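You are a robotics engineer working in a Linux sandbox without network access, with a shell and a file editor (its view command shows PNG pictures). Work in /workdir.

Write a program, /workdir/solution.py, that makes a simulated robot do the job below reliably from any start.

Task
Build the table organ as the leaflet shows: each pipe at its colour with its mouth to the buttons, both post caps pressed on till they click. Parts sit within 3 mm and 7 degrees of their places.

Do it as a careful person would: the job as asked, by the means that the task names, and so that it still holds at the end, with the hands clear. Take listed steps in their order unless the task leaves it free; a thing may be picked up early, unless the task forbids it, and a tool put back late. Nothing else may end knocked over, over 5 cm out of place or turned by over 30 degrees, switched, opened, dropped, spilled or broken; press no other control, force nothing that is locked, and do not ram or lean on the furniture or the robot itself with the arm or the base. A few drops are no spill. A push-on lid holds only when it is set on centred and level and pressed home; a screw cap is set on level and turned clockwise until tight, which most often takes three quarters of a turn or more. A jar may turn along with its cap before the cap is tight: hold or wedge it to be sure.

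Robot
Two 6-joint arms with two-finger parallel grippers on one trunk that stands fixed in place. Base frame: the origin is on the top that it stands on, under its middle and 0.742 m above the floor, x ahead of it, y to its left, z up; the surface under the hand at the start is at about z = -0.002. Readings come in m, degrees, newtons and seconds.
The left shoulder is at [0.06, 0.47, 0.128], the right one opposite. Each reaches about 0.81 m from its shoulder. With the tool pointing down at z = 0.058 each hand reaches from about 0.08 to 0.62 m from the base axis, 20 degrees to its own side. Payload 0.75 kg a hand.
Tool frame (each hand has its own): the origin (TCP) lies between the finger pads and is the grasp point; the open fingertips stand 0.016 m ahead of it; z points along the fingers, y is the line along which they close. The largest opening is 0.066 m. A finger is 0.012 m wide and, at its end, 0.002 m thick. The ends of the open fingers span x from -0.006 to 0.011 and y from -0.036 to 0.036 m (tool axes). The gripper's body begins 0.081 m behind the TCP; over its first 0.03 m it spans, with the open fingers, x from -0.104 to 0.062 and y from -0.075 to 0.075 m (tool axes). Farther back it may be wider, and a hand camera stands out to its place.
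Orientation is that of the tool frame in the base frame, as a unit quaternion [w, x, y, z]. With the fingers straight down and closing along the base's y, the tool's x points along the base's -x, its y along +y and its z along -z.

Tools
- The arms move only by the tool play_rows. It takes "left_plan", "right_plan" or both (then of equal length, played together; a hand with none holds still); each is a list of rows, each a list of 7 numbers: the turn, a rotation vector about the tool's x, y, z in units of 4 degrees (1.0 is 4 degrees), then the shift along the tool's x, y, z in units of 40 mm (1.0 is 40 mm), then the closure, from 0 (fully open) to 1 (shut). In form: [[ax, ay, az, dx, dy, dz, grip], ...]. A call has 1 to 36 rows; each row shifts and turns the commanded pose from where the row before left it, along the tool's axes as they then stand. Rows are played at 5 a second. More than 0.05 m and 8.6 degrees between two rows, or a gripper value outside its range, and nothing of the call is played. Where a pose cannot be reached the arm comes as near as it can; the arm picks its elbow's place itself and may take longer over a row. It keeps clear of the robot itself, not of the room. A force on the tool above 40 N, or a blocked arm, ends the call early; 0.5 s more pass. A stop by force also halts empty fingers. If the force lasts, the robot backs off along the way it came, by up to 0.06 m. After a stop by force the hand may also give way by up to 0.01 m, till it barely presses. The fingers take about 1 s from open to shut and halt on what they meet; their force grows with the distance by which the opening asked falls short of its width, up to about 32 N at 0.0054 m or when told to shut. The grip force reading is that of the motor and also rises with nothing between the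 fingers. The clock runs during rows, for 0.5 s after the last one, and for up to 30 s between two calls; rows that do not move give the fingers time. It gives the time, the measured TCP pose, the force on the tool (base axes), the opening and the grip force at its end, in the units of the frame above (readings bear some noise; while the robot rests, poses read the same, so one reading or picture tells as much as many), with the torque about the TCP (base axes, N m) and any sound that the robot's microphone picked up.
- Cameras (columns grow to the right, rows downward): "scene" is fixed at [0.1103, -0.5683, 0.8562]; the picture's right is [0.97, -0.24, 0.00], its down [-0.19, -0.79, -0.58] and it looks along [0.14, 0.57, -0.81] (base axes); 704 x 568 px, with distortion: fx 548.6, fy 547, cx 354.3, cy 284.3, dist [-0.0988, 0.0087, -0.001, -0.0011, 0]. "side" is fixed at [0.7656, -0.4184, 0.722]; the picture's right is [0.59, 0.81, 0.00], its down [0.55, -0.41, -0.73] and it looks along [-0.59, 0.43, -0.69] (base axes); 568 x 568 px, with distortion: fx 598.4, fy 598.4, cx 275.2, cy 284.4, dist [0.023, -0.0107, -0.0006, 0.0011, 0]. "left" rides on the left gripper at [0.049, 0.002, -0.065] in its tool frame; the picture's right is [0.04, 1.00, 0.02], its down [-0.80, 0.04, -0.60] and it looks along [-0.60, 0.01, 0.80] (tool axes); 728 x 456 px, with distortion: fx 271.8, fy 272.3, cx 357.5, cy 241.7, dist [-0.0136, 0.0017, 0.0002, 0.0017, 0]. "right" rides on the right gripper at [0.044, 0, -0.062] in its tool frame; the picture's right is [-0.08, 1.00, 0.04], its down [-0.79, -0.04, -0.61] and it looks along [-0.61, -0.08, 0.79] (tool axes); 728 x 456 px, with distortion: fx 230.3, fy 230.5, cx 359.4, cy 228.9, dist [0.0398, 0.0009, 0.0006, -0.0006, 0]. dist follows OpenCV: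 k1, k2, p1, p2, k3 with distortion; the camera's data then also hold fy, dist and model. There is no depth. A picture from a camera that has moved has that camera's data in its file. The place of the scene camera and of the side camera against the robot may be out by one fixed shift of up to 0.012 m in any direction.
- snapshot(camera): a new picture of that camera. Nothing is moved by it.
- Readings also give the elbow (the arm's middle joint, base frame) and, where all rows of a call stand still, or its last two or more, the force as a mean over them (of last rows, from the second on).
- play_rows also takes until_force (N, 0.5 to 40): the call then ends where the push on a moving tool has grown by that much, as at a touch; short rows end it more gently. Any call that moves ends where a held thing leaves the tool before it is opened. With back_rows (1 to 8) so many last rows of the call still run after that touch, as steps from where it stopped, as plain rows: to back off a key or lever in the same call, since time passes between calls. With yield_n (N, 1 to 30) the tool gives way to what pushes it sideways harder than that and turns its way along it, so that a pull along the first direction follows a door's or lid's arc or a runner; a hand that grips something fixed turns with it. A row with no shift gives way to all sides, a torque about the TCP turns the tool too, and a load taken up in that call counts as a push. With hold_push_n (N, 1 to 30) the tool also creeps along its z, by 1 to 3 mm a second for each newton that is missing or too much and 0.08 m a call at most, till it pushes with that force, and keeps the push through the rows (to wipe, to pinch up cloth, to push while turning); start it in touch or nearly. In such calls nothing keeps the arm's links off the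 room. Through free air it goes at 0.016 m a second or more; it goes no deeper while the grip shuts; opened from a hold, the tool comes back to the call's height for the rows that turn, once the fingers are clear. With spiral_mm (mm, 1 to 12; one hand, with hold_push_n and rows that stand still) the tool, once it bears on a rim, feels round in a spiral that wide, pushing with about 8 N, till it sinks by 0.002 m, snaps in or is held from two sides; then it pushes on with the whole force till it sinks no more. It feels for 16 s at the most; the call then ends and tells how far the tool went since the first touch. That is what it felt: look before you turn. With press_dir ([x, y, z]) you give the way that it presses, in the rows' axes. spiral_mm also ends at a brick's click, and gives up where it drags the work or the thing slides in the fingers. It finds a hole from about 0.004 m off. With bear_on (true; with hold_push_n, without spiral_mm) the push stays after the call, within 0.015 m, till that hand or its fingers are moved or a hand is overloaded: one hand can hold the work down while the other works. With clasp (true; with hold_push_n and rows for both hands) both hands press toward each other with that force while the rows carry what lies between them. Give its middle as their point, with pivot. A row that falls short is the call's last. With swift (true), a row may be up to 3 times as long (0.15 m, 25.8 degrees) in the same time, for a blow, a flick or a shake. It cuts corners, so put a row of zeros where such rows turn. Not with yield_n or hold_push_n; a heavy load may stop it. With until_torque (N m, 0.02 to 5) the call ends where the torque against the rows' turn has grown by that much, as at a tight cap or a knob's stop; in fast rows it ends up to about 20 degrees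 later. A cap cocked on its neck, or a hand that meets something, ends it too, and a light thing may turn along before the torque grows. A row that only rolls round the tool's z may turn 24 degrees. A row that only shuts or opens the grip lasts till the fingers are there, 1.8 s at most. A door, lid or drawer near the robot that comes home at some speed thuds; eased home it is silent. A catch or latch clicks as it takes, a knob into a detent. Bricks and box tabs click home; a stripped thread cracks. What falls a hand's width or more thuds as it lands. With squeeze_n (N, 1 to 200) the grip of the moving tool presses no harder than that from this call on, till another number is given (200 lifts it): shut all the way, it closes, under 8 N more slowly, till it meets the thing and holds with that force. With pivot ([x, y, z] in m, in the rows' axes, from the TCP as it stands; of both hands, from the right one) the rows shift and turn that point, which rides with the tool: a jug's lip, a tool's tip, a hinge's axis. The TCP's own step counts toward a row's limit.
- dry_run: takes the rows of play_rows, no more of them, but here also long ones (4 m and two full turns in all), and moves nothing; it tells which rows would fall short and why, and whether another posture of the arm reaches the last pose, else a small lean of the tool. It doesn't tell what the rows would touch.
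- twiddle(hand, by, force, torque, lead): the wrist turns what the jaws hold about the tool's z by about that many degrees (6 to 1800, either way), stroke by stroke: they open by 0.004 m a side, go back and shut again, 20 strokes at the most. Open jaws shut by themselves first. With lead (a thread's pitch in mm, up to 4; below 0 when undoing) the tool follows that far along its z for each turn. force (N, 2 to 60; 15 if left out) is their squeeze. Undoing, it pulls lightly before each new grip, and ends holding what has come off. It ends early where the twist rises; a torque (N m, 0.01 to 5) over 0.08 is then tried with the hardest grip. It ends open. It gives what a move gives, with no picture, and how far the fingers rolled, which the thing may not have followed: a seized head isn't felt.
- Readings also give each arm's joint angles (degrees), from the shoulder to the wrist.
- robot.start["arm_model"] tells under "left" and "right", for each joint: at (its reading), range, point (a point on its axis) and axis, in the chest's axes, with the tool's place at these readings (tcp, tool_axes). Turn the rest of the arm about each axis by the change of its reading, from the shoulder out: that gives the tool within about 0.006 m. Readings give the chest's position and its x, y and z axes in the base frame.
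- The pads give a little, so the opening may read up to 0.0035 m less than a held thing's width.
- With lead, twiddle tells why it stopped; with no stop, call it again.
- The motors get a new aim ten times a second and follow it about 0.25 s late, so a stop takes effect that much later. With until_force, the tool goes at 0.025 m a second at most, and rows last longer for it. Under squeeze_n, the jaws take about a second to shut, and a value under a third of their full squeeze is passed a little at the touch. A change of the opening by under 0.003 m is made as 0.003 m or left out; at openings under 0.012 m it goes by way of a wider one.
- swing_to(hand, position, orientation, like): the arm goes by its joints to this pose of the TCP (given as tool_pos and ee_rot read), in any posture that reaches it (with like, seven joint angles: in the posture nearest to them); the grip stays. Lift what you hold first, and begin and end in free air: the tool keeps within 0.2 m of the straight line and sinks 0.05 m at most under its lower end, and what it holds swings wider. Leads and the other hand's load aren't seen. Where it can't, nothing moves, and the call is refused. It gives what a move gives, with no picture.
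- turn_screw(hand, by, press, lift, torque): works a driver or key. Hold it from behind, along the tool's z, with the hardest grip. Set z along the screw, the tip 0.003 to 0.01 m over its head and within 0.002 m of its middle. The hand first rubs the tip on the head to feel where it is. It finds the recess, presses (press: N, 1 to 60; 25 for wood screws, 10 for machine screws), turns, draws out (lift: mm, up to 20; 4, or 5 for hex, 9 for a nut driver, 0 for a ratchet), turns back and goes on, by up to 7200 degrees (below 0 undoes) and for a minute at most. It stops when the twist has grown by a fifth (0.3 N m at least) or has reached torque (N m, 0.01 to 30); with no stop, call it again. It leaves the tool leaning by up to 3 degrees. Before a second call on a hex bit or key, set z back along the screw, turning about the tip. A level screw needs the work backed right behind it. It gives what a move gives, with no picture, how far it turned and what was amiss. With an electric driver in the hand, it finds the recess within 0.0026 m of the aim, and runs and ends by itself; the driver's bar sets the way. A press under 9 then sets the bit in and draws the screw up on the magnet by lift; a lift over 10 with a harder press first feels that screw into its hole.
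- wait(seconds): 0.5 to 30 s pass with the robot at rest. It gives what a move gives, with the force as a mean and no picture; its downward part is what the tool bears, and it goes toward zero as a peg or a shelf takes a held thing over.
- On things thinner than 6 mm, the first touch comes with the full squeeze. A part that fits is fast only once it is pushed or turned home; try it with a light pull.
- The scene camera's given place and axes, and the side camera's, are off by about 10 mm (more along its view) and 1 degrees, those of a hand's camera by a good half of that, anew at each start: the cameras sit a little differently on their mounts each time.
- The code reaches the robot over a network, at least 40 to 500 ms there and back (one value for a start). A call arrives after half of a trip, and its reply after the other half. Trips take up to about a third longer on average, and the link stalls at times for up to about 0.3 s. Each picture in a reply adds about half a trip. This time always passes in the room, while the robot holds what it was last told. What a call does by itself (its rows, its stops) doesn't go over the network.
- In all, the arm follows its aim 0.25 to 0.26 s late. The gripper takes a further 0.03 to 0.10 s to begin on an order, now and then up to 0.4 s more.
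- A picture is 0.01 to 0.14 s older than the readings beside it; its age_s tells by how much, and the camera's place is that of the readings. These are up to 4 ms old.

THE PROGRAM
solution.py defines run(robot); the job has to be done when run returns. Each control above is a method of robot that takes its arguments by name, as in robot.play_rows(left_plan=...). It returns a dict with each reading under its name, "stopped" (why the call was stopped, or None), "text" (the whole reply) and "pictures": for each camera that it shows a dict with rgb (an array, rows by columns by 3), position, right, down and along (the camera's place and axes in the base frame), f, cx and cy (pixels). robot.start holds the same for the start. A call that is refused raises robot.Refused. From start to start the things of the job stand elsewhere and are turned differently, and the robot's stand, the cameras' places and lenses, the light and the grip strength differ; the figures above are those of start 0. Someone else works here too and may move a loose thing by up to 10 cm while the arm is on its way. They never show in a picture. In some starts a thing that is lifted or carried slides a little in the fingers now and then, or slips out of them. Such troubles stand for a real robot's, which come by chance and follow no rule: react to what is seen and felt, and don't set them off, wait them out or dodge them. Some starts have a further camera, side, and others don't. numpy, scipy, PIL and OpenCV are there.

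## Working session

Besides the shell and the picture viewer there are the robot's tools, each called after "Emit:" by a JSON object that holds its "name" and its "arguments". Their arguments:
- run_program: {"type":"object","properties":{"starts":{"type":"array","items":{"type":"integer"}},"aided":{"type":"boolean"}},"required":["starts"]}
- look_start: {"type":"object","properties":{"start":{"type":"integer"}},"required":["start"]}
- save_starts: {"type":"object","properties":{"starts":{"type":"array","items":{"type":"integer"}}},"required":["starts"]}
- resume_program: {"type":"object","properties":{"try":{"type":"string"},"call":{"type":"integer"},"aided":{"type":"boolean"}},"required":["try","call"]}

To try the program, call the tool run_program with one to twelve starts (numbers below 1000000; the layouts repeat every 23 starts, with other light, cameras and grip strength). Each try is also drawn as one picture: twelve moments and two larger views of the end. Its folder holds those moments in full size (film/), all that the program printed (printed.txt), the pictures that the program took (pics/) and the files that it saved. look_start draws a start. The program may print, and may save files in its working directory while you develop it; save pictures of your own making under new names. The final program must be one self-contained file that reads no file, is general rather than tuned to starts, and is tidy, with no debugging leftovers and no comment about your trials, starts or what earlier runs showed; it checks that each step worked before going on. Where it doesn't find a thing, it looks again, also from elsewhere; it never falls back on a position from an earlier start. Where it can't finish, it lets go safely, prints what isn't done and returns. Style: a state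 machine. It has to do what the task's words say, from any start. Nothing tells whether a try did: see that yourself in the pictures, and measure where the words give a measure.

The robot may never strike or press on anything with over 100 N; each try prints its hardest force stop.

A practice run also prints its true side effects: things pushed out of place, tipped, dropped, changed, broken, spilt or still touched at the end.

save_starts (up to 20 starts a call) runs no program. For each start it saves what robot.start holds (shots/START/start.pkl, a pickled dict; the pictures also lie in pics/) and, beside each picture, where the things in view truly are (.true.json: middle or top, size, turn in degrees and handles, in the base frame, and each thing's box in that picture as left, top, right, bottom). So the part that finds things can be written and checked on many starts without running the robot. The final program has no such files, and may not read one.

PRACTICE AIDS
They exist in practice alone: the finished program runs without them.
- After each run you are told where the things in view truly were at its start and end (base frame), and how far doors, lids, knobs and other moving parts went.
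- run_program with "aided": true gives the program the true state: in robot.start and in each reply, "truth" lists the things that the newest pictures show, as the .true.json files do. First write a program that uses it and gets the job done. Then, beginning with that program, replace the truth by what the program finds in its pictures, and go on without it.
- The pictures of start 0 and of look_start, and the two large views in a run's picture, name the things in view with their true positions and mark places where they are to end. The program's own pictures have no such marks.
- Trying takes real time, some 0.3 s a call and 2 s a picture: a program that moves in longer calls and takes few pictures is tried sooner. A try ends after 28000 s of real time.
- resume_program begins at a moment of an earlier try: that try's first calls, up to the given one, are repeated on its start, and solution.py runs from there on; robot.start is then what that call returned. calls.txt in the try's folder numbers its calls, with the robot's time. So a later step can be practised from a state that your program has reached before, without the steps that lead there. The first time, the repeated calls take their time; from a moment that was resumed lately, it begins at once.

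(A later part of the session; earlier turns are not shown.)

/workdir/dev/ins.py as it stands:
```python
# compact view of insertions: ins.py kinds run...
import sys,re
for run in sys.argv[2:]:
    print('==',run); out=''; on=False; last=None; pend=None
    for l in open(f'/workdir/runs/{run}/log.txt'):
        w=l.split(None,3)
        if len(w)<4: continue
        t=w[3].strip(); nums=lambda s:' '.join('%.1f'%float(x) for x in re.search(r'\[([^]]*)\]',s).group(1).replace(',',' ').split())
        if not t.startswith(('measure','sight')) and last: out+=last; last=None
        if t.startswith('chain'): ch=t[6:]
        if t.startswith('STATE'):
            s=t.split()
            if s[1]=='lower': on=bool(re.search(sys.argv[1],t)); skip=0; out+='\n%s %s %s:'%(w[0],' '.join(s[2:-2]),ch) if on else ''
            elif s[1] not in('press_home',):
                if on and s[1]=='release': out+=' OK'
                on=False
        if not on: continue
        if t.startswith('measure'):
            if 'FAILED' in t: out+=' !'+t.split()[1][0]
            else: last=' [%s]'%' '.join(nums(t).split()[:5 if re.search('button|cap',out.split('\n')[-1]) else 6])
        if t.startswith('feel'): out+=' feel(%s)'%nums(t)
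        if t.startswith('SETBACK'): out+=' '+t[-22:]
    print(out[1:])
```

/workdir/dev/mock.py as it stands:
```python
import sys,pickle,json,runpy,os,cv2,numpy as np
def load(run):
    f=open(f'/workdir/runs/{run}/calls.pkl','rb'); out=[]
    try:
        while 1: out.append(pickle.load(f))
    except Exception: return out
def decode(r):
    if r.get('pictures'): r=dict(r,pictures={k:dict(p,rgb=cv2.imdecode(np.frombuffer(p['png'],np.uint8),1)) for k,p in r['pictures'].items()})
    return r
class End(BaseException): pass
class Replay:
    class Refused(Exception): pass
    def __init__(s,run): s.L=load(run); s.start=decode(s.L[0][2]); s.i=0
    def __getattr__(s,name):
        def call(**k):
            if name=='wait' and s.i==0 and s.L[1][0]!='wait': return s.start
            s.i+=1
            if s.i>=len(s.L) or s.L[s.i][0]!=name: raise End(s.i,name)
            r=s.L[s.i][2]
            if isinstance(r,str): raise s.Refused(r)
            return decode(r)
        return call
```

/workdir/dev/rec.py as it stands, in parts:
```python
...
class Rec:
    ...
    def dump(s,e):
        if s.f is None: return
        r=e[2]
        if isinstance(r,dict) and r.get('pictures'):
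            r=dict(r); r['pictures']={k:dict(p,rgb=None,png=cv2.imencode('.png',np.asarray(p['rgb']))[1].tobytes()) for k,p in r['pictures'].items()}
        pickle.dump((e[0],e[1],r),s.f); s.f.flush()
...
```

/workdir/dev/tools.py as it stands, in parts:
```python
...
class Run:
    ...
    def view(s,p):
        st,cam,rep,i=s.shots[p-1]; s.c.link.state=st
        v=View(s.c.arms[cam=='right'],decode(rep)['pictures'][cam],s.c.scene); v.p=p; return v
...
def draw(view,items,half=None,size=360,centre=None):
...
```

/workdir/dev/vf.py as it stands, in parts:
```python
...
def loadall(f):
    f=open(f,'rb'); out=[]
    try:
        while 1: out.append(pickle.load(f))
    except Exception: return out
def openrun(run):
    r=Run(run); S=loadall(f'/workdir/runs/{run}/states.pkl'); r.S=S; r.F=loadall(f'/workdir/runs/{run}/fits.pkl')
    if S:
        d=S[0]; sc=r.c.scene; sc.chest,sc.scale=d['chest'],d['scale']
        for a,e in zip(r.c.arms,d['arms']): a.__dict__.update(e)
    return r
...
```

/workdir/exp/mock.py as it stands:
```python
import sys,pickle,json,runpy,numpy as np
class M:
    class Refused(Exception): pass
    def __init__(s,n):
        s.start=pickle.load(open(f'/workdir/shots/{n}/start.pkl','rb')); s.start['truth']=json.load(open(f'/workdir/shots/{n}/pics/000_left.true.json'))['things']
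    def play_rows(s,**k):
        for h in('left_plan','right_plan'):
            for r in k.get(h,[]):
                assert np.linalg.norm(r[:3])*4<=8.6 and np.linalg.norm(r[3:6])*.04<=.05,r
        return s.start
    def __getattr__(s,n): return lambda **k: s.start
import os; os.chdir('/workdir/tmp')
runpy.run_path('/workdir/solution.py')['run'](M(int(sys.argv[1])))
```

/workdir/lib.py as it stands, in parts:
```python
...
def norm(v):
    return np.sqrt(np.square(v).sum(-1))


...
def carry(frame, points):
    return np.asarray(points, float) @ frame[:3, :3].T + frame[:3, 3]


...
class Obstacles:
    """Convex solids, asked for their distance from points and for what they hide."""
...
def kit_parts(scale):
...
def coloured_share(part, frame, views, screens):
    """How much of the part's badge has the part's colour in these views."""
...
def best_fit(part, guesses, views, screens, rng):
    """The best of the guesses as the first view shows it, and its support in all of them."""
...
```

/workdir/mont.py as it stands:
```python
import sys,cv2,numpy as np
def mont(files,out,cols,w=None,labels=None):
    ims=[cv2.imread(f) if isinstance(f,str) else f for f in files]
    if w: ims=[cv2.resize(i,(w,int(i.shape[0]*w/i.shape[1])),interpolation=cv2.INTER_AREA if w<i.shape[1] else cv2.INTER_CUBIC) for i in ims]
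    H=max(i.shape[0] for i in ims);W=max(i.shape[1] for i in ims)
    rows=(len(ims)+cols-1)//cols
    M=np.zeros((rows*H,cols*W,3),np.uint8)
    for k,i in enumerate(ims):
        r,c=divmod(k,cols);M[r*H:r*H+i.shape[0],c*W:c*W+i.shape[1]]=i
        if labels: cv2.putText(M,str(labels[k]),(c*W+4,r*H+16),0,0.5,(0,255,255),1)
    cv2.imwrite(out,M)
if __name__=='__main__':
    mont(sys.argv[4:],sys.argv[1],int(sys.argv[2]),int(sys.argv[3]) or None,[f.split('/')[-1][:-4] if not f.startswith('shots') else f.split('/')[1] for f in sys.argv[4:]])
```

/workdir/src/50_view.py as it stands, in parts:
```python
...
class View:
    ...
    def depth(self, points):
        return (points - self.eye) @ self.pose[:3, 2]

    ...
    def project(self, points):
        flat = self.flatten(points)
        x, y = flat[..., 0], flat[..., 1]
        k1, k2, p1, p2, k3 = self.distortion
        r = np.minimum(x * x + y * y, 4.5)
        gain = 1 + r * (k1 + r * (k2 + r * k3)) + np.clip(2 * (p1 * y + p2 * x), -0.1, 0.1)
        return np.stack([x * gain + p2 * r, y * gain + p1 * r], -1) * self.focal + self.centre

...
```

```bash
cd /workdir; for r in 4 5 6 7 15 2; do echo "== $r"; grep -E "spot white button|STATE find" runs/018_start$r/log.txt | sed -E 's/^ *([0-9]+) +[0-9.]+ p[0-9]+ /\1 /; s/  +/ /g; s/spot white button//; s/\.//g; s/\[ /[/g; s/\] \[.*/]/; s/cpu.*//; s/STATE//' | grep -v NO | head -20 | tr '\n' ';'; echo; done; ./lg 018_start5 922 965 "travel|  sight|  line|NO" | head -30;  ./lg 018_start6 938 1000 "travel|  sight|  line|NO" | head -40
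```

```text
== 4
117  True [-32 302 -42];117  True [-37 -254 -45];117  True [-31 249 -44];117  True [-76 263 -45];117  True [-41 381 -45];117  True [-83 -449 -54];117  True [-332 -513 -43];117  True [-23 -359 -43];842  find button 1 ;848  True [-139 203 -52];865  find button 1 ;871  True [-136 210 -56];905  find button 1 ;911  True [-135 210 -56];920  False [47 137 49];929  False [-312 120 33];938  False [122 167 11];947  False [97 114 21];956  True [-139 206 -55];1057  find button 8 ;
== 5
115  True [-25 -273 -45];115  True [-63 -442 -54];115  True [-33 298 -44];115  True [-27 336 -48];115  True [-54 257 -45];115  True [-26 195 -48];115  True [-79 -263 -44];153  True [-33 -189 -46];937  find button 7 ;946  True [-396 -296 -43];952  False [-68 -169 -35];1062  find button 8 ;1068  True [-253 -5 -56];1074  False [-282 -17 -43];
== 6
115  True [-49 403 -45];115  True [-124 277 -48];115  True [-93 251 -46];115  True [-4 184 -44];115  True [-110 -281 -44];115  True [-36 -511 -56];115  True [-2 -560 -46];115  True [-54 -315 -46];157  find left cap ;955  find button 7 ;961  True [-157 -577 -43];967  False [-52 -546 -40];1119  find button 7 ;1125  True [-75 -379 -39];
== 7
117  True [-27 -347 -45];117  True [-30 -281 -43];117  True [-30 242 -42];117  True [-58 -206 -45];117  True [-76 320 -42];117  True [-46 -312 -42];117  True [-73 415 -44];117  True [-53 197 -44];829  find button 1 ;835  True [-130 131 -35];841  False [-119 131 -2];
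== 15
118  True [-5 292 -47];118  True [-29 -341 -41];118  True [-16 -390 -41];118  True [-75 320 -44];118  True [-57 239 -42];118  True [-50 -208 -44];118  True [-7 -251 -43];118  True [-123 400 -46];162  find left cap ;768  find button 2 ;774  True [-127 186 -52];780  False [-104 217 -37];
== 2
116  True [-75 318 -47];116  True [2 -195 -47];116  True [-74 376 -45];116  True [-30 -241 -41];116  True [-96 -391 -50];116  True [-46 234 -50];116  True [-15 -298 -46];116  True [-76 266 -46];
925 p284 measure l [-0.3 0.0 -15.5 2.5 -1.7 -30.2] d [0.0 -0.0 -0.0] doubt 1.77
925 p284 measure r [-1.4 0.7 -15.1 2.0 -1.4 -30.3] d [0.7 -0.1 -0.7] doubt 0.59
925 p284 STATE pick button 7 cpu 255
925 p284 chain r(h30 p15 a-60)
928 p285 confirm False [0. 0. 0.] [0. 0. 0.] [-158. -150. -44.]
928 p285 SETBACK pick the white button was not seen in its place
928 p285 STATE recover button 7 cpu 256
934 p286 confirm False [0. 0. 0.] [0. 0. 0.] [-158. -150. -44.]
937 p287 confirm False [0. 0. 0.] [0. 0. 0.] [-158. -150. -44.]
937 p287 STATE find button 7 cpu 256
946 p289 spot white button True [-396. -296. -43.] [0.1 0.0 0.9] 
949 p290 confirm False [0. 0. 0.] [0. 0. 0.] [-396.3 -295.7 -42.8]
952 p291 confirm False [0. 0. 0.] [0. 0. 0.] [-396.3 -295.7 -42.8]
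952 p291 spot white button False [-68. -169. -35.] [-0.8 -0.5 -0.0] 
955 p292 confirm True [-0.2 -0.9 -3.0] [-0.0 0.4 -2.5] [-68.3 -170.6 -38.1]
955 p292 STATE pick button 7 cpu 258
955 p292 SETBACK chain no way was found to bring the white button to its seat
955 p292 SETBACK chain no way was found to bring the white button to its seat
955 p292 SETBACK chain no way was found to bring the white button to its seat
955 p292 SETBACK pick the white button cannot be taken where it is
955 p292 STATE recover button 7 cpu 259
959 p293 confirm True [-0.3 0.5 1.1] [-2.4 4.3 -1.6] [-68.4 -170.5 -38.6]
959 p293 STATE pick button 7 cpu 260
959 p293 SETBACK chain no way was found to bring the white button to its seat
959 p293 SETBACK chain no way was found to bring the white button to its seat
959 p293 chain r(h30 p-45 a180)
963 p294 confirm True [0.7 0.5 1.8] [0.0 -0.1 -0.5] [-67.5 -170.3 -36.6]
938 p290 measure own [0.3 1.3 -16.2 1.0 1.2 -59.9] d [-0.0 -0.1 -0.0] doubt 2.18
939 p291 measure l [-1.1 -1.1 -14.9 1.6 2.3 -59.8] d [0.4 0.7 -0.3] doubt 0.75
939 p291 STATE release button 6 cpu 264
943 p293 measure l [-0.9 -0.8 -15.1 4.3 0.7 -59.9] d [0.2 -0.2 -0.1] doubt 1.88
943 p293 measure r [-1.5 -0.6 -14.9 3.9 1.9 -59.9] d [1.0 0.1 -1.1] doubt 0.57
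943 p293 STATE pick button 7 cpu 265
943 p293 chain r(h30 p-30 a120)
946 p294 confirm False [0. 0. 0.] [0. 0. 0.] [-35.7 -511.0 -56.4]
946 p294 SETBACK pick the white button was not seen in its place
946 p294 STATE recover button 7 cpu 265
952 p295 confirm False [0. 0. 0.] [0. 0. 0.] [-35.7 -511.0 -56.4]
955 p296 confirm False [0. 0. 0.] [0. 0. 0.] [-35.7 -511.0 -56.4]
955 p296 STATE find button 7 cpu 266
961 p298 spot white button True [-157. -577. -43.] [-0.1 -0.0 0.9] 
964 p299 confirm False [0. 0. 0.] [0. 0. 0.] [-157.4 -577.1 -43.3]
967 p300 confirm False [0. 0. 0.] [0. 0. 0.] [-157.4 -577.1 -43.3]
967 p300 spot white button False [-52. -546. -40.] [0.8 0.5 0.0] 
970 p301 confirm True [-8.0 11.7 -4.5] [5.0 -6.2 -7.6] [-60.5 -530.5 -47.7]
970 p301 STATE pick button 7 cpu 268
970 p301 SETBACK chain no way was found to bring the white button to its seat
970 p301 chain r(h30 p75 a-30)
974 p302 confirm False [0. 0. 0.] [0. 0. 0.] [-60.5 -530.5 -47.7]
974 p302 SETBACK pick the white button was not seen in its place
974 p302 STATE recover button 7 cpu 269
980 p303 confirm True [-1.4 2.1 -1.1] [0.8 1.8 -8.0] [-62.8 -525.7 -48.5]
980 p303 STATE pick button 7 cpu 269
980 p303 SETBACK chain no way was found to bring the white button to its seat
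980 p303 SETBACK chain no way was found to bring the white button to its seat
980 p303 chain r(h30 p75 a-30)
984 p304 confirm False [0. 0. 0.] [0. 0. 0.] [-62.8 -525.7 -48.5]
984 p304 SETBACK pick the white button was not seen in its place
984 p304 STATE recover button 7 cpu 271
990 p305 confirm True [-0.3 -1.5 0.4] [-1.3 2.0 3.0] [-63.1 -528.3 -47.2]
990 p305 STATE pick button 7 cpu 271
990 p305 SETBACK chain no way was found to bring the white button to its seat
990 p305 SETBACK chain no way was found to bring the white button to its seat
990 p305 chain r(h30 p75 a-30)
994 p306 confirm False [0. 0. 0.] [0. 0. 0.] [-63.1 -528.3 -47.2]
994 p306 SETBACK pick the white button was not seen in its place
994 p306 STATE recover button 7 cpu 273
```

```bash
cd /workdir; sed -n 110,135p src/50_view.py; cat > tmp/t43.py <<'E'
from vf import *
rng=np.random.default_rng(0); out=[]
for s in (0,1,2,3,4,5,6,7,10,15):
    r=openrun(f'018_start{s}'); sc=r.c.scene; parts={p.name:p for p in kit_parts(sc.scale)}
    for f in r.F:
        if f[0]=='confirm':
            v=r.view(f[2]); p=parts[f[1]]; scr=Obstacles(f[5]); fr,sup=best_fit(p,[f[3]]*3,[v],scr,rng)
            sh=coloured_share(p,fr,[v],scr); c=v.project(carry(fr,p.badge)); half=np.clip(35*v.focal[0]/max(v.depth(carry(fr,p.badge)),30),30,200)
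            out.append(dict(s=s,p=f[2],kind=p.kind,ok=f[4],sup=sup,share=sh,im=draw(v,[(p.shape,fr,scr)],half,130,c) if p.round else None))
pickle.dump(out,open('/workdir/tmp/conf.pkl','wb'))
for k in ('rack','pipe','cap','button'):
    for ok in (True,False): print(k,ok,np.histogram([d['sup'] for d in out if d['kind']==k and d['ok']==ok],np.arange(.2,1.01,.05))[0])
S=sorted([d for d in out if d['im'] is not None and .38<d['sup']<.7],key=lambda d:d['sup'])
print(len(S)); S=[S[i] for i in np.linspace(0,len(S)-1,min(len(S),72)).astype(int)]
mont([d['im'] for d in S],'/workdir/tmp/m.png',12,None,['%.2f %.1f %d'%(d['sup'],d['share'],d['ok']) for d in S])
E
time ./py tmp/t43.py
```

```text
        around = cv2.morphologyEx(blurred(gold, 2), cv2.MORPH_OPEN, np.ones((35, 35)))
        brass = (gold > np.maximum(around + 0.2, 0.3)) & (tints[..., 1] > yellow[0] - 0.1)
        return {"brass": brass, **{name: nearest == n for n, name in enumerate(palette)}}

    def mask(self, colour):
        """One where the picture at half size has this colour, leaving out the robot and the chest's strip."""
        mask = np.float32(self.colours[colour])
        strip = carry(self.scene.chest, self.scene.scale * STRIP)
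        if (self.depth(strip) > 15).any():
            outline = cv2.convexHull((self.project(strip[self.depth(strip) > 15]) / 2).astype(np.int32))
            cv2.fillConvexPoly(mask, outline, 0)
        return mask * cv2.resize(self.unmasked, mask.shape[::-1])

    def shows(self, points, screens):
        """Which points are in the picture and hidden by neither the screens nor the robot."""
        return (self.frames(self.project(points), 5) & (self.depth(points) > 15)
                & ~screens.hide(self.eye, points, -0.6) & ~self.limbs.hide(self.eye, points, 1.0))

    def plan(self, frame, xs, ys):
        """The picture laid onto the plane of a frame, and where it is valid."""
        grid = np.stack([*np.meshgrid(xs, ys, indexing="ij"), np.zeros((len(xs), len(ys)))], -1)
        pixels = self.project(carry(frame, grid))
        return self.sample(self.rgb, pixels), self.sample(self.unmasked, pixels) * self.frames(pixels)


def blurred(image, sigma):
rack True [0 0 0 0 0 0 0 0 0 0 1 0 4 2 3 0]
rack False [0 0 0 0 0 0 0 0 0 0 0 0 0 0 0 0]
pipe True [ 0  0  0  0  0  0  0  3  5 15 40 21 14  0  0  0]
pipe False [0 0 0 0 2 1 1 0 0 0 0 0 0 0 0 0]
cap True [ 0  0  0  0  0  3  0  3  6 10  5  9  3  0  0  0]
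cap False [0 0 0 2 1 0 0 0 0 0 0 0 0 0 0 0]
button True [ 0  0  2  1 11  9  3  3  3  6 20 37 26  5  0  0]
button False [ 5  8 28 25 27 12  6  0  0  0  0  0  0  0  0  0]
113
real	1m9.516s
user	1m8.777s
sys	0m0.874s
```

View /workdir/tmp/m.png

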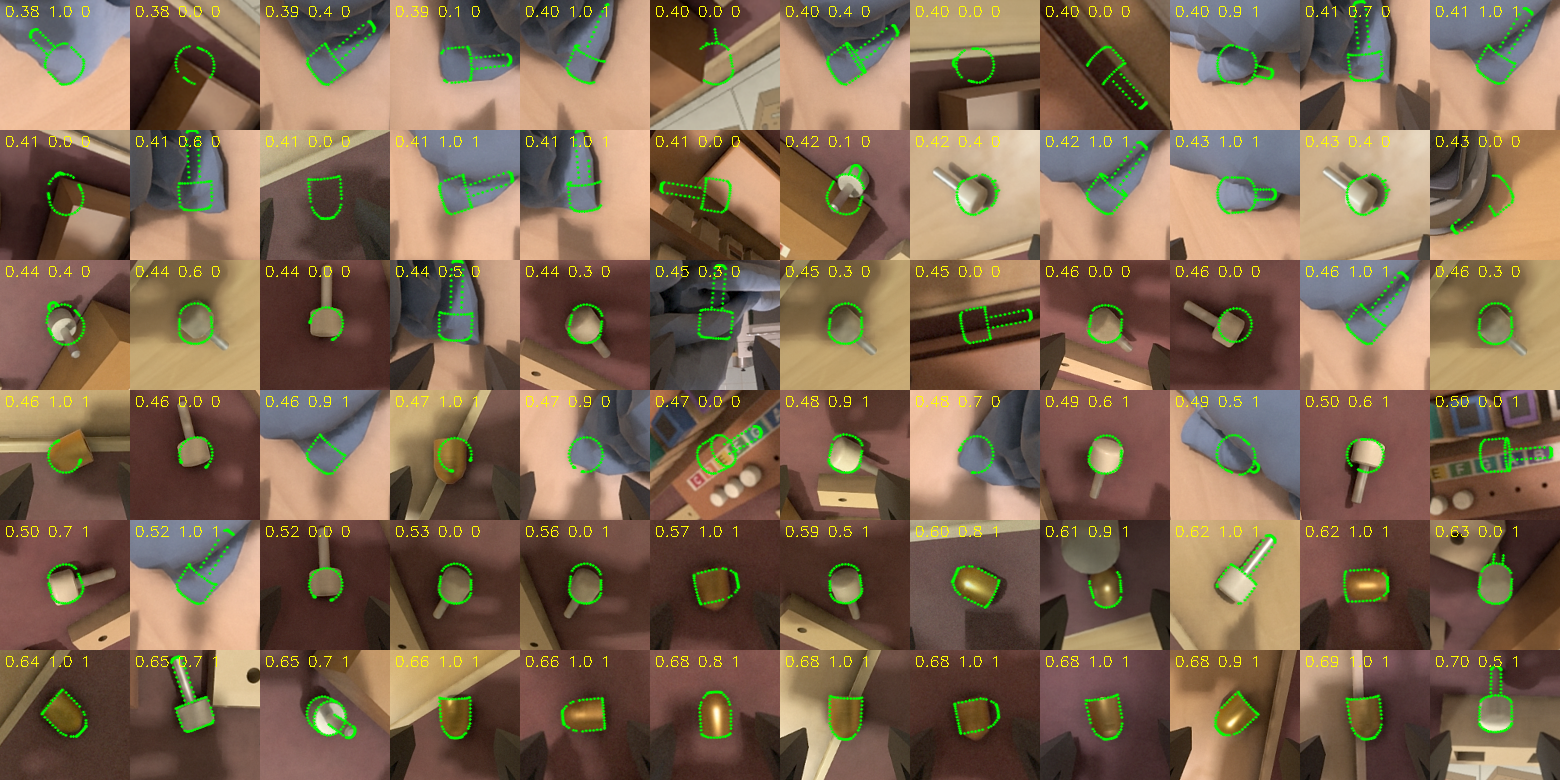

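```bash
cd /workdir; cat > dev/sup.py <<'E'
import sys,re,collections,numpy as np
H=collections.defaultdict(list)
for run in sys.argv[1:]:
    st=None; last=None
    for l in open(f'/workdir/runs/{run}/log.txt'):
        w=l.split()
        if len(w)<5: continue
        if w[3]=='STATE': st=w[4]; last=None
        elif w[3]=='sight': last=(w[5],max(float(w[8]),last[1] if last and last[0]==w[5] and last[2]==w[7] else 0),w[7],int(w[9]))
        elif w[3]=='measure' and last:
            if last[3]>=15: H[last[0],'seat' if st in('release','review') else 'own' if w[4]=='own' else 'fail' if 'FAILED' in l else 'other'].append(last[1])
            last=None
print(' '*14,' '.join('%4.2f'%x for x in np.arange(.25,1,.05)))
for k in sorted(H): print('%-7s %-6s'%k,' '.join('%4d'%n for n in np.histogram(np.clip(H[k],.251,1),np.arange(.25,1.01,.05))[0]))
E
python3 dev/sup.py 018_start{0,1,2,3,4,5,6,7,10,15}; python3 dev/ins.py button 018_start{0,2,7,10} | cut -c1-200 | head -60
```

```text
               0.25 0.30 0.35 0.40 0.45 0.50 0.55 0.60 0.65 0.70 0.75 0.80 0.85 0.90 0.95
button  fail      0    2    3    3    3    0    0    0    0    0    0    0    0    0    0
button  other     0    0    0    7    6   10   15   18   35   70   51   18    1    0    0
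button  own       0    0    0    0    2    2    8   26   48   88   73   18    0    0    0
button  seat      0    0    1    0    1    1    2    7   33   67   53   67    7    0    0
cap     fail      0    0    1    0    0    0    0    0    0    0    0    0    0    0    0
cap     other     0    0    0    4    3    9   12   26   30   22    6    0    0    0    0
cap     own       0    0    0    0    0    6   16   25   25   34   13    3    0    0    0
cap     seat      0    0    0    0    1    0    3    9   10    7    5    1    0    0    0
chest   fail      0    0    1    0    0    0    0    0    0    0    0    0    0    0    0
pipe    other     0    0    0    1    1    4    2    5   15   38   86   91   34    1    0
pipe    own       0    0    0    0    0    2   18   39   77   71   54   21    1    0    0
pipe    seat      0    0    0    0    0    0    5   17   62   90   63   29    4    0    0
rack    fail      2    2    3    1    0    0    0    0    0    0    0    0    0    0    0
rack    other     0    0    0    0    0    0    0    0    0    0    3    6   12   17    0
rack    own       0    0    0    0    0    0    0    0    0    0    5   20   12    1    0
rack    seat      0    0    0    0    0    0    0    0    0    0    3    6    5    5    1
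== 018_start0
1049 button 4 l(h28 p-15 a0): [-1.2 -1.8 11.9 -2.4 2.6] feel(-0.3 0.3 -12.1) [0.4 -0.4 -14.2 0.5 -1.6] OK
1079 button 3 l(h29 p-51 a30): [0.7 1.4 13.1 -0.9 -0.5] feel(-1.0 0.1 -13.8) [0.1 -0.2 -14.6 -1.3 0.3] OK
1121 button 2 l(h29 p31 a0): [1.3 1.1 11.9 0.6 -0.3] feel(-0.4 -0.3 -12.4) [3.3 -7.4 -18.2 -2.2 3.8] [-1.0 5.4 15.3 -0.3 -0.6] feel(-1.3 0.6 -12.3) [0.0 -0.5 -15.7 -0.1 -0.5] OK
1225 button 1 l(h29 p30 a0): !l !r e made out at its seat
1236 button 1 l(h21 p35 a1): !r [-5.7 0.7 18.0 2.4 -4.3]
== 018_start2
861 button 4 l(h28 p-14 a-0): [-2.7 1.4 12.0 4.1 -3.7] feel(0.3 -0.5 -11.9) [-0.6 0.2 -15.3 0.5 -1.2] OK
892 button 3 l(h29 p-28 a0): [-1.0 -0.1 11.2 -0.0 -0.3] feel(-0.5 -0.1 -13.4) [-0.0 0.2 -15.2 -0.8 0.2] OK
922 button 2 l(h29 p-30 a30): [1.1 0.5 11.4 -0.7 0.1] feel(-0.4 -0.1 -14.1) [0.2 -1.2 -14.9 -0.7 0.7] OK
952 button 1 l(h31 p-14 a150): [-0.5 -0.3 10.7 0.6 -0.2] feel(-0.5 -0.2 -11.8) [-1.0 1.0 -15.5 0.7 -2.5] OK
982 button 5 r(h29 p-30 a-30): [0.8 -1.1 12.1 -1.0 0.6] feel(-2.3 -3.2 -11.1) [0.2 0.2 -15.4 -1.1 -2.2] OK
1010 button 6 r(h29 p-15 a-0): [0.2 -1.3 11.9 1.0 1.6] feel(-1.1 -0.6 -13.3) [-1.5 -0.8 -17.6 0.6 1.5] OK
1038 button 7 r(h30 p15 a90): [-0.6 0.9 11.4 0.3 0.0] feel(-1.0 1.3 -13.7) [0.0 0.3 -15.6 -0.3 1.5] OK
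1072 button 8 r(h33 p30 a150): [1.5 0.5 11.9 -0.2 -0.1] feel(-0.3 -0.4 -14.2) [-1.6 0.3 -14.6 1.7 0.5] OK
== 018_start7
733 button 4 l(h31 p-12 a0): [-2.1 2.0 9.5 1.3 0.2] feel(-0.3 0.7 -14.8) !r [-1.0 -0.3 -16.0 0.9 0.7] OK
775 button 3 l(h32 p30 a-120): [0.3 -0.1 12.2 1.2 0.6] feel(-0.4 0.8 -13.6) [-0.8 0.5 -15.5 1.1 -0.6] OK
803 button 2 l(h32 p28 a90): [0.1 -0.6 11.9 0.4 -0.3] feel(0.9 -0.4 -14.9) [0.5 -1.0 -14.9 0.3 0.7] OK
878 button 1 l(h31 p-59 a-180): [-0.4 -0.5 10.0 0.2 -0.1] feel(-0.1 -0.0 -12.6) !r [1.3 -0.3 -16.1 -0.9 0.1] OK
909 button 5 r(h29 p30 a120): [9.2 -2.8 11.0 -4.4 0.1] feel(-0.5 0.3 -12.2) [4.8 6.9 -16.7 -1.6 -4.5] shifted in the fingers
931 button 5 r(h33 p35 a117): [-0.2 2.0 14.3 0.2 0.2] feel(-1.6 -2.1 -12.7) !l [-0.6 -3.7 -13.9 -0.3 -1.2] [0.1 1.8 11.2 -2.0 -1.4] feel(-0.7 -3.7 -15.0) !l [-0.2 -2.5 -13.7 1.0 -0.1] OK
969 button 6 r(h33 p28 a120): [-3.7 2.5 17.5 0.7 -2.0] feel(-6.1 8.4 0.4) [-3.0 -4.7 0.8 -2.7 1.9] shifted in the fingers
988 button 6 r(h31 p31 a119): [6.9 -3.9 9.2 0.6 0.7] feel(3.8 -7.9 0.0) [-3.6 -5.1 -0.6 1.6 -1.1] [-0.1 0.1 12.0 -0.3 0.0] feel(-1.4 -1.2 -12.6) !r [0.7 1.7 -15.7 -2.0 -2.9] OK
1026 button 7 r(h30 p30 a-60): [-0.6 0.5 10.4 1.8 0.7] feel(0.3 -0.7 -12.7) !l [1.1 2.0 -15.3 1.1 1.4] OK
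1054 button 8 r(h31 p16 a120): [1.6 0.0 11.3 0.5 -1.0] feel(-0.9 -1.0 -12.7) [-4.1 -0.7 -15.1 1.8 1.5] [2.4 2.5 11.4 -1.0 -1.2] feel(-8.2 7.4 0.5) [-8.2 7.9 0.8 -1.2 -1.8] [2.8 -1.4 10.6 -0.6 0.8] fee
1104 button 8 r(h32 p20 a121): [-4.7 -0.7 14.8 0.6 -0.1] feel(-4.5 -4.1 -15.8) !l [-4.0 1.2 -14.6 1.6 -0.3] [-1.2 -2.2 14.0 1.1 1.5] feel(-8.5 6.1 0.1) [-4.3 10.7 1.2 -0.3 0.6] [0.3 1.1 10.0 0.9 0.2] 
== 018_start10
633 button 4 l(h30 p-11 a0): [1.5 0.2 12.2 -0.0 0.5] feel(0.6 -0.2 -14.2) [0.5 -0.5 -14.3 1.6 0.2] OK
661 button 3 l(h29 p28 a-120): [-0.1 2.2 9.7 -0.0 0.1] feel(-0.5 0.5 -11.8) [-1.6 0.8 -15.5 3.5 -2.1] OK
703 button 2 l(h31 p28 a0): [0.1 -0.1 13.3 0.3 1.6] feel(0.3 -0.0 -12.4) [-0.2 0.1 -14.7 1.1 -1.1] OK
915 button 1 l(h29 p73 a0): [-0.6 0.3 10.3 0.2 -0.1] feel(0.0 2.1 -12.3) [0.2 -0.3 -15.6 0.5 1.6] OK
947 button 5 r(h26 p35 a-90): [1.3 0.7 11.0 -0.5 0.5] feel(0.3 1.1 -14.4) !l [0.8 1.1 -15.1 -0.0 -0.4] OK
975 button 6 r(h28 p36 a90): [-0.3 0.3 11.4 -0.5 -0.3] feel(-0.1 -0.9 -11.3) !l [-0.2 -1.1 -15.2 0.1 0.6] OK
1004 button 7 r(h28 p17 a120): [-0.7 0.4 10.7 -0.1 -0.4] feel(-2.2 -2.0 -15.2) !l [0.9 1.6 -15.8 -0.8 -0.2] OK
1032 button 8 r(h31 p16 a120): [0.5 -1.2 10.6 0.5 -0.3] feel(0.2 1.6 -11.8) [-0.4 0.3 -14.5 -0.1 -0.2] OK
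```

```bash
cd /workdir; ./lg 018_start7 899 990 "travel|  line|TEXT|STOPPED|STATE" | cut -c1-110 | head -64
```

```text
900 p257 grip r 16.20
902 p258 sight white button r 258 0.7 53 [0.6 -0.1 -0.6 -1.3 0.5 0.7]
902 p258 chain r(h29 p30 a120)
905 p259 sight brown chest r 259 0.6 33 [5.7 10.5 -1.8 0.0 0.1 0.9]
905 p259 sight white button r 259 0.4 56 [-4.2 2.2 -0.8 0.6 1.7 0.1]
905 p259 sight white button r 259 0.5 31 [-16.3 -2.5 -14.0 -0.6 -11.1 -0.0]
905 p259 measure own [-1.9 1.6 25.2 0.5 1.6 -60.0] d [-0.1 1.9 1.2] doubt 1.91
909 p260 sight brown chest l 260 0.6 583 [3.1 6.4 -1.8 0.2 0.0 0.6]
909 p260 sight white button l 260 0.6 46 [-0.4 -0.6 -0.5 0.5 -3.0 -0.3]
909 p260 measure l [-2.0 2.9 25.5 -0.4 0.2 -60.0] d [1.6 -0.4 -0.] doubt 0.49
911 p261 sight brown chest r 261 0.6 196 [2.9 6.6 -1.6 0.3 0.0 0.7]
911 p261 sight white button r 261 0.5 41 [-2.4 6.0 -4.1 -1.4 2.9 1.2]
911 p261 sight white button r 261 0.6 58 [-1.8 -5.5 0.1 1.8 -1.7 -1.8]
911 p261 measure own [9.4 -2.5 10.0 -4.1 -0.0 -59.0] d [0. -0. -0.] doubt 0.79
912 p262 sight brown chest l 262 0.6 580 [3.2 6.5 -1.8 0.2 -0. 0.6]
912 p262 sight white button l 262 0.7 38 [-0.6 -0.3 -1.0 0.5 0.6 -0.3]
912 p262 measure l [9.1 -2.8 10.9 -4.4 0.0 -58.2] d [0.6 -0.3 0.3] doubt 0.27
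917 p262 feel moved [-0.4 0.3 -12.1]
918 p263 sight brown chest r 263 0.6 177 [3.1 6.5 -1. 0.3 -0.2 0.5]
918 p263 sight white button r 263 0.6 26 [-1.3 -1.5 0.7 -0.9 2.5 0.5]
918 p263 measure own [0.4 0.1 -15.4 1.4 1.5 -58.6] d [-0.1 0.0 -0.1] doubt 2.08
919 p264 sight brown chest l 264 0.7 176 [2.1 1.7 1.4 -0.0 -0.6 -0.3]
919 p264 sight white button l 264 0.4 28 [-6.5 0.1 3.8 -1.4 1.9 0.5]
919 p264 measure l [4.7 6.9 -16.6 -1.5 -4.5 -57.3] d [-1.8 -0.7 0.7] doubt 1.07
919 p264 SETBACK lower the white button has shifted in the fingers
922 p265 sight white button r 265 0.5 56 [2.1 5.1 2.7 -2.8 11.7 1.1]
922 p265 chain r(h33 p35 a117)
928 p266 sight brown chest r 266 0.6 407 [5.1 3.5 -3.9 0.4 0.1 0.7]
928 p266 sight white button r 266 0.7 57 [-1.8 -2.2 -4.0 1.1 -3.1 -0.7]
928 p266 measure own [2.3 -3.6 26.6 -3.2 0.1 89.9] d [-0.1 -0.0 0.1] doubt 0.70
931 p267 sight brown chest l 267 0.5 328 [5.5 3.5 -4.4 0.4 0.0 0.7]
931 p267 sight white button l 267 0.7 42 [2.0 -0.4 -1.4 0.9 -3.1 -0.5]
931 p267 measure l [1.7 -3.8 27.4 -5.3 -0.2 89.6] d [0.2 -0.9 -0.6] doubt 0.23
933 p268 sight brown chest r 268 0.8 76 [5.6 3.7 -1.3 0.0 -0.1 0.7]
933 p268 sight white button r 268 0.8 55 [-1.2 -0.1 -0.8 0.0 2.1 -0.0]
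933 p268 measure own [-0.3 1.8 14.5 1.6 0.5 -89.9] d [-0.0 0.0 0.0] doubt 0.66
934 p269 sight brown chest l 269 0.5 300 [5.8 3.5 -3.7 0.3 0.0 0.7]
934 p269 sight white button l 269 0.7 40 [1.4 0.2 0.1 -0.0 -3.1 0.0]
934 p269 measure l [-0.2 2.0 14.3 0.2 0.2 89.9] d [-0. 0.1 -0.7] doubt 0.50
939 p269 feel moved [-1.5 -2.0 -12.7]
940 p270 sight brown chest r 270 0.8 72 [4.4 5.9 1.3 -0.4 -0.2 0.3]
940 p270 sight white button r 270 0.6 24 [-0.3 -3.2 -0.8 -0.0 0.5 0.1]
940 p270 measure own [-0.6 -3.7 -13.8 -0.2 -1.1 89.7] d [0.0 -0.4 -0.1] doubt 2.07
941 p271 sight brown chest l 271 0.4 311 [7.1 3.0 -4.7 0.2 0.0 0.4]
941 p271 sight white button l 271 0.5 10 [0.5 0.7 2.3 0.2 -3.2 -0.0]
941 p271 measure left FAILED
943 p272 sight brown chest r 272 0.8 68 [6.3 3.5 -1.0 -0.1 -0.1 0.5]
943 p272 sight white button r 272 0.7 55 [-0.5 2.0 0.4 -0.1 -0.5 0.1]
943 p272 measure own [-0.6 2.5 11.1 -0.1 -0.8 -89.9] d [-0.1 0.2 0.1] doubt 0.77
944 p273 sight brown chest l 273 0.4 319 [7.0 2.8 -4.6 0.2 0.2 0.5]
944 p273 sight white button l 273 0.6 38 [-0.4 -0.1 -1.4 -0.2 -3.5 0.0]
944 p273 measure l [0.1 1.7 11.1 -2.0 -1.3 -89.8] d [0.3 1.2 1.3] doubt 0.55
949 p273 feel moved [-0.7 -3.7 -15.0]
950 p274 sight brown chest r 274 0.8 63 [5.8 4.2 -0.1 -0.3 -0.1 0.3]
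950 p274 sight white button r 274 0.7 26 [-1.1 0.4 0.4 -0.3 1.9 0.2]
950 p274 measure own [-0.2 -2.5 -13.6 1. -0.1 -89.4] d [-0.2 0.0 0.0] doubt 2.05
951 p275 sight brown chest l 275 0.4 299 [7.1 2.8 -4.0 0.3 -0.0 0.3]
951 p275 sight white button l 275 0.5 11 [0.8 0.3 1.0 0.2 -3.3 -0.0]
951 p275 measure left FAILED
955 p277 sight brown chest l 276 0.4 346 [-8.5 -1.6 0.2 0.0 -0.1 -0.5]
955 p277 sight white button l 276 0.6 41 [0.1 1.6 -2.7 0.9 -0.7 -0.4]
955 p277 measure l [0.1 -0.6 -16.4 0.3 -0.4 -89.6] d [0.0 0.1 -0.1] doubt 1.59
955 p277 sight brown chest r 277 0.7 90 [-7.2 0.1 -1.9 0.4 -0.0 -0.3]
955 p277 sight white button r 277 0.7 43 [0.4 0.5 1.1 -0.2 1.4 -0.5]
```

```bash
cd /workdir; sed -n 1,24p dev/tools.py; cat > dev/shift.py <<'E'
from vf import *
for run in sys.argv[1:]:
    L=loadall(f'/workdir/runs/{run}/calls.pkl'); last=None; out=[]; log=[l.split() for l in open(f'/workdir/runs/{run}/log.txt')]
    states=[(int(w[0]),' '.join(w[4:-2])) for w in log if len(w)>4 and w[3]=='STATE']; n0=min(n for n,s in states if 'cap' in s)
    for n,(name,k,r) in enumerate(L):
        if n>n0 and name=='snapshot' and isinstance(r,dict) and r.get('truth'):
            t=[t for t in r['truth'] if 'rack' in t['name']]
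            if t:
                v=np.r_[1e3*np.array(t[0]['centre'][:2]),t[0]['yaw']]
                if last is not None and (norm((v-last[1])[:2])>1.1): out.append('%d-%d %s %s'%(last[0],n,[s for m,s in states if m<n][-1],(v-last[1]).round(1)))
                if last is None: first=v
                last=(n,v)
    print(run,(last[1]-first).round(1),'; '.join(out))
E
./py dev/shift.py 018_start{0,1,2,3,4,5,6,7,10,15}
```

```text
import sys,os; sys.path[:0]=['/workdir','/workdir/dev']
os.environ['OPENBLAS_NUM_THREADS']='1'
from lib import *
import lib,pickle,time
from mock import *
from mont import mont
np.set_printoptions(precision=2,suppress=True,linewidth=220)
def getcal(c): return (c.scene.chest,c.scene.scale,[(a.offsets,a.mount_error) for a in c.arms])
def setcal(c,v):
    c.scene.chest,c.scene.scale=v[:2]
    for a,o in zip(c.arms,v[2]): a.offsets,a.mount_error=o
class Run:
    def __init__(s,run):
        s.run=run; r=Replay(run); s.c=Crew(r); s.L=r.L; s.truth=r.start.get('truth'); s.shots=[]; st=r.start
        for i,(n,k,rep) in enumerate(r.L):
            if isinstance(rep,str): continue
            if 'left_tool_pos' in rep: st=rep
            if n=='snapshot': s.shots.append((st,k['camera'],rep,i))
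        f=f'/workdir/runs/{run}/cal.pkl'
        if os.path.exists(f): setcal(s.c,pickle.load(open(f,'rb')))
    def view(s,p):
        st,cam,rep,i=s.shots[p-1]; s.c.link.state=st
        v=View(s.c.arms[cam=='right'],decode(rep)['pictures'][cam],s.c.scene); v.p=p; return v
    def savecal(s): pickle.dump(getcal(s.c),open(f'/workdir/runs/{s.run}/cal.pkl','wb'))
018_start0 [-5.  2.  1.] 599-605 lower green pipe [-1. -1.  0.]; 732-738 lower orange pipe [-1.  2.  0.]; 879-885 lower blue pipe [-1. -2.  0.]
018_start1 [-3.  0.  0.] 251-257 lower green pipe [-1. -1.  1.]; 538-544 lower purple pipe [1. 1. 0.]; 617-623 lower button 4 [-1.  1.  0.]; 818-824 lower button 5 [-1. -1.  0.]
018_start2 [-6. -5.  0.] 224-230 lower right cap [-1. -1.  0.]; 269-275 lower green pipe [-1. -1.  0.]; 745-751 lower white pipe [1. 1. 0.]; 752-758 lower white pipe [-1. -1.  0.]; 766-772 lower white pipe [-1. -1. -1.]; 805-811 lower white pipe [1. 1. 0.]; 985-991 lower button 5 [-3. -2.  1.]
018_start3 [-1.  1.  1.] 203-209 lower left cap [-1.  1.  0.]; 438-444 lower teal pipe [-1. -1.  0.]
018_start4 [-3.  0.  0.] 322-328 lower yellow pipe [ 1. -1.  0.]; 402-408 lower orange pipe [-1.  1. -1.]; 464-470 lower red pipe [-1.  1.  1.]; 788-794 lower button 3 [-1.  1.  0.]; 977-983 lower button 5 [-1. -1.  0.]; 1005-1011 lower button 6 [-1. -1.  0.]
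018_start5 [-1.  2.  0.] 315-321 lower green pipe [1. 1. 0.]; 358-364 lower yellow pipe [-1.  1.  0.]; 1096-1102 lower button 8 [-1. -1.  0.]
018_start6 [0. 2. 1.] 400-406 lower yellow pipe [1. 1. 1.]; 579-585 lower teal pipe [1. 1. 0.]
018_start7 [-6. -3.  0.] 166-172 lower left cap [-1.  1.  0.]; 357-363 lower right cap [-1. -1.  0.]; 406-412 lower green pipe [ 0. -2.  0.]; 641-647 lower purple pipe [1. 1. 0.]; 934-940 lower button 5 [-2. -1.  0.]
018_start10 [-3.  4.  0.] 244-249 plan green pipe [-1.  1.  0.]; 279-285 lower green pipe [-1.  1.  0.]; 344-350 lower yellow pipe [1. 1. 0.]; 431-437 lower red pipe [1. 1. 0.]; 918-924 lower button 1 [-1.  1.  0.]
018_start15 [-2.  3. -1.] 745-751 lower button 3 [-1.  1.  0.]; 845-851 lower button 1 [-1.  1.  0.]
```

```bash
cd /workdir; python3 dev/ins.py "white pipe" 018_start{2,3} | cut -c1-420; for r in 0 1 2 3 4 5 6 7 8 10 15; do echo "== $r: $(grep -E "SETBACK|STOPPED" runs/018_start$r/log.txt | grep -vE "sank and|not seen in its|no way was found|cannot be taken|did not click" | sed -E 's/^ *([0-9]+) +[0-9.]+ p[0-9]+ /\1 /; s/  +/ /g; s/SETBACK //; s/STOPPED play_rows stopped in//' | cut -c1-95 | head -12| tr '\n' ';')"; done; cat src/55_calibration.py
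```

```text
== 018_start2
742 white pipe r(h54 p65 a91): !r [-0.4 1.1 11.7 0.4 -0.0 0.9] feel(0.7 0.9 -10.9) [0.3 0.7 -12.0 -0.9 -1.1 0.2] feel(-1.0 -2.0 -6.5) [0.5 0.2 -21.6 -1.0 -1.1 0.4] feel(-0.9 -1.0 -0.2) [-2.3 0.4 -21.4 0.4 -1.3 -2.0] feel(-1.9 -2.4 -0.1) [0.4 0.8 -21.9 -1.1 -2.4 -1.8] ite pipe did not go in
802 white pipe r(h87 p-65 a-90): [0.0 -0.7 10.8 0.8 0.4 0.8] feel(0.1 0.9 -37.5) [-0.2 0.7 -37.8 0.2 -1.0 -0.3] feel(0.1 -0.2 -9.9) [-3.3 0.5 -49.7 2.8 -0.3 0.6] feel(0.4 -2.1 -0.1) [0.4 -0.1 -49.8 -1.0 -0.5 -1.6] OK
== 018_start3
648 white pipe r(h86 p66 a90): [0.4 -1.4 10.7 0.5 -0.2 0.2] feel(1.6 2.4 -46.8) !r [-0.2 0.9 -50.0 1.4 -0.2 -0.1] OK
== 0: 563  row 6 (right hand): the held thing left the tool; the commanded pose is now the measured o;563 play the right arm was stopped: stopped in row 6 (right hand): the held thing left the tool;1228 lower the white button could not be made out at its seat;
== 1: 
== 2: 197 pick the fingers missed the brass cap;773 lower the white pipe did not go in;
== 3: 
== 4: 335 pick no free way for the right arm;496 pick no free way for the right arm;
== 5: 212 pick the fingers missed the brass cap;557 lower the teal pipe did not go in;1011 lower the white button did not go in;
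== 6: 223 lower the brass cap did not go in;
== 7: 919 lower the white button has shifted in the fingers;979 lower the white button has shifted in the fingers;1094 lower the white button did not go in;1191 lower the brass cap has shifted in the fingers;
== 8: 352 lower the brass cap did not go in;401 lower the brass cap has shifted in the fingers;
== 10: 
== 15: 
# ---------------------------------------------------------------- calibration on the chest

class Calibration:
    """Finds the chest, and from its holes the arms' joint offsets and the cameras' mounts."""

    XS, YS = np.arange(-88, 12.1, 2.0), np.arange(-126, 126.1, 2.0)

    def __init__(self, scene):
        self.scene, self.sightings, self.order = scene, [], None
        x, y = np.meshgrid(self.XS, self.YS, indexing="ij")
        beside = np.abs(y[..., None] - SLOTS).min(-1)
        drawing = np.full(x.shape + (3,), (150, 85, 45), np.float32)
        drawing[(np.abs(x - STRIP_ROW) < 9.5) & (np.abs(y) < 120)] = 200
        drawing[(np.hypot(x, beside) < 4.5) | (np.hypot(x - BUTTON_ROW, beside) < 3.3)] = (45, 25, 15)
        drawing[(np.abs(x - STRIP_ROW) < 7) & (beside < 12)] = (135, 125, 115)
        self.pattern = relief(blurred(drawing, 0.6), np.ones(x.shape, np.float32), 6)

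    def count(self, arm):
        return sum(view.arm is arm for view, _, _ in self.sightings)

    def search(self, view):
        """The chest's frame and scale as they appear in this view, and how well they fit."""
        scene = self.scene
        if scene.chest is None:
            guess, reach, yaws, scales = pose((380, 0, 45)), 230, np.arange(-30, 31, 2.5), np.arange(0.84, 1.1, 0.03)
        elif self.count(view.arm) < 6:
            guess, reach, yaws = scene.chest, 70, np.arange(-10, 11, 2)
            scales = scene.scale * np.arange(0.88, 1.13, 0.03)
        else:
            guess, reach, yaws, scales = scene.chest, 12, (-1.5, 0, 1.5), [scene.scale]
        xs, ys = (np.arange(axis[0] - reach, axis[-1] + reach + 1, 2.0) for axis in (self.XS, self.YS))
        found = []
        for yaw, scale in itertools.product(yaws, scales):
            frame = guess @ turn(yaw * DEG * Z)
            score, cell = best_match(relief(*view.plan(frame, scale * xs, scale * ys), 6), self.pattern)
            shift = 2 * cell + (xs[0] - self.XS.mean(), ys[0])
            found.append((score, frame @ pose([*(scale * shift), 0]), scale))
        return max(found, key=lambda entry: entry[0])

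    def add(self, view):
        """Takes the holes seen in a view into the calibration; tells whether there were enough."""
        score, frame, scale = self.search(view)
        spots = dark_spots(view.rgb[..., 0])
        if score < 0.3 or len(spots) < 6:
            return False
        spots = spots[view.frames(spots, 12) & (view.sample(view.unmasked, spots) > 0.5)]
        if len(spots) < 6:
            return False
        places = carry(inverse(frame), view.on_level(spots, frame[2, 3])) / scale
        distances = norm(CHEST_HOLES[:, None] - places)
        holes = np.flatnonzero(distances.min(1) < 7)
        nearest = distances.argmin(1)[holes]
        while len(holes) >= 6:
            terms = np.c_[CHEST_HOLES[holes, :2], np.ones(len(holes))]
            misses = norm(terms @ np.linalg.lstsq(terms, places[nearest], rcond=None)[0] - places[nearest])
            if misses.max() < 2:
                break
            holes, nearest = np.delete(holes, misses.argmax()), np.delete(nearest, misses.argmax())
        needed = 13 if self.scene.chest is None else 9 if self.count(view.arm) < 6 else 6
        if len(holes) < needed or self.scene.chest is None and np.ptp(holes % 8) < 7:
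            return False
        if self.scene.chest is None:
            self.scene.chest, self.scene.scale = frame, scale
        self.sightings.append((view, holes, spots[nearest]))
        self.adjust()
        if self.order is None:
            self.read_strip(view)
        self.sample_colours(view)
        return True

    def read_strip(self, view):
        """Reads which colour the chest's strip gives to which slot."""
        scene = self.scene
        colours, valid = view.plan(scene.chest, scene.scale * self.XS, scene.scale * self.YS)
        self.pattern = relief(colours, valid, 6)
        rows = colours[np.abs(self.XS - STRIP_ROW) < 5]
        seen = tint([np.median(rows[:, np.abs(np.abs(self.YS - y) - 8.5) < 2], (0, 1)) for y in SLOTS])
        named = tint([colour for _, colour in PIPES.values()])
        self.order = [list(PIPES)[n] for n in linear_sum_assignment(norm(seen[:, None] - named) ** 2)[1]]

    def sample_colours(self, view):
        """Notes how the kit's colours come out in this camera."""
        spots = [(name, STRIP_ROW, y + side * 9, 0) for name, y in zip(self.order, SLOTS) for side in (-1, 1)]
        for side in (-1, 1):
            spots += [("chest", -17, side * 60, 0), ("mat", -115, side * 170, MAT_LEVEL),
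                      ("mat", -20, side * 190, MAT_LEVEL), ("wood", -76, side * 232, MAT_LEVEL + 14)]
        points = np.array([self.scene.at(*spot[1:]) for spot in spots])
        colours = view.sample(view.rgb, view.project(points))
        for n in np.flatnonzero(view.shows(points, Obstacles(self.scene.fixtures()))):
            view.arm.palette.setdefault(spots[n][0], []).append(colours[n])

    def misses(self):
        holes = carry(self.scene.chest, self.scene.scale * CHEST_HOLES)
        return [view.project(holes[seen]) - pixels for view, seen, pixels in self.sightings]

    def adjust(self):
        """Fits chest, joint offsets and camera mounts to all sightings at once."""
        scene = self.scene
        spreads = np.r_[200, 200, 12, 0.5, 0.04,
                        np.tile([0.05, 0.03, 0.03, 0.06, 0.03, 0.05] + [4.0] * 3 + [0.007] * 3, 2)]
        usual = np.r_[380, 0, 45, 0, 0.96, np.zeros(24)]

        def residuals(scaled):
            values = usual + scaled * spreads
            scene.chest, scene.scale = pose(values[:3], spin_z(values[3])), values[4]
            for arm, own in zip(scene.arms, values[5:].reshape(2, 2, 6)):
                arm.offsets, arm.mount_error = own
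            for view, _, _ in self.sightings:
                view.relocate()
            misses = np.vstack(self.misses()).ravel() / 0.35
            return np.r_[misses / (1 + misses ** 2 / 4) ** 0.25, scaled]

        now = np.r_[scene.chest[:3, 3], turn_of(scene.chest)[2], scene.scale,
                    np.ravel([(arm.offsets, arm.mount_error) for arm in scene.arms])]
        residuals(least_squares(residuals, (now - usual) / spreads, max_nfev=30, ftol=1e-4).x)
```

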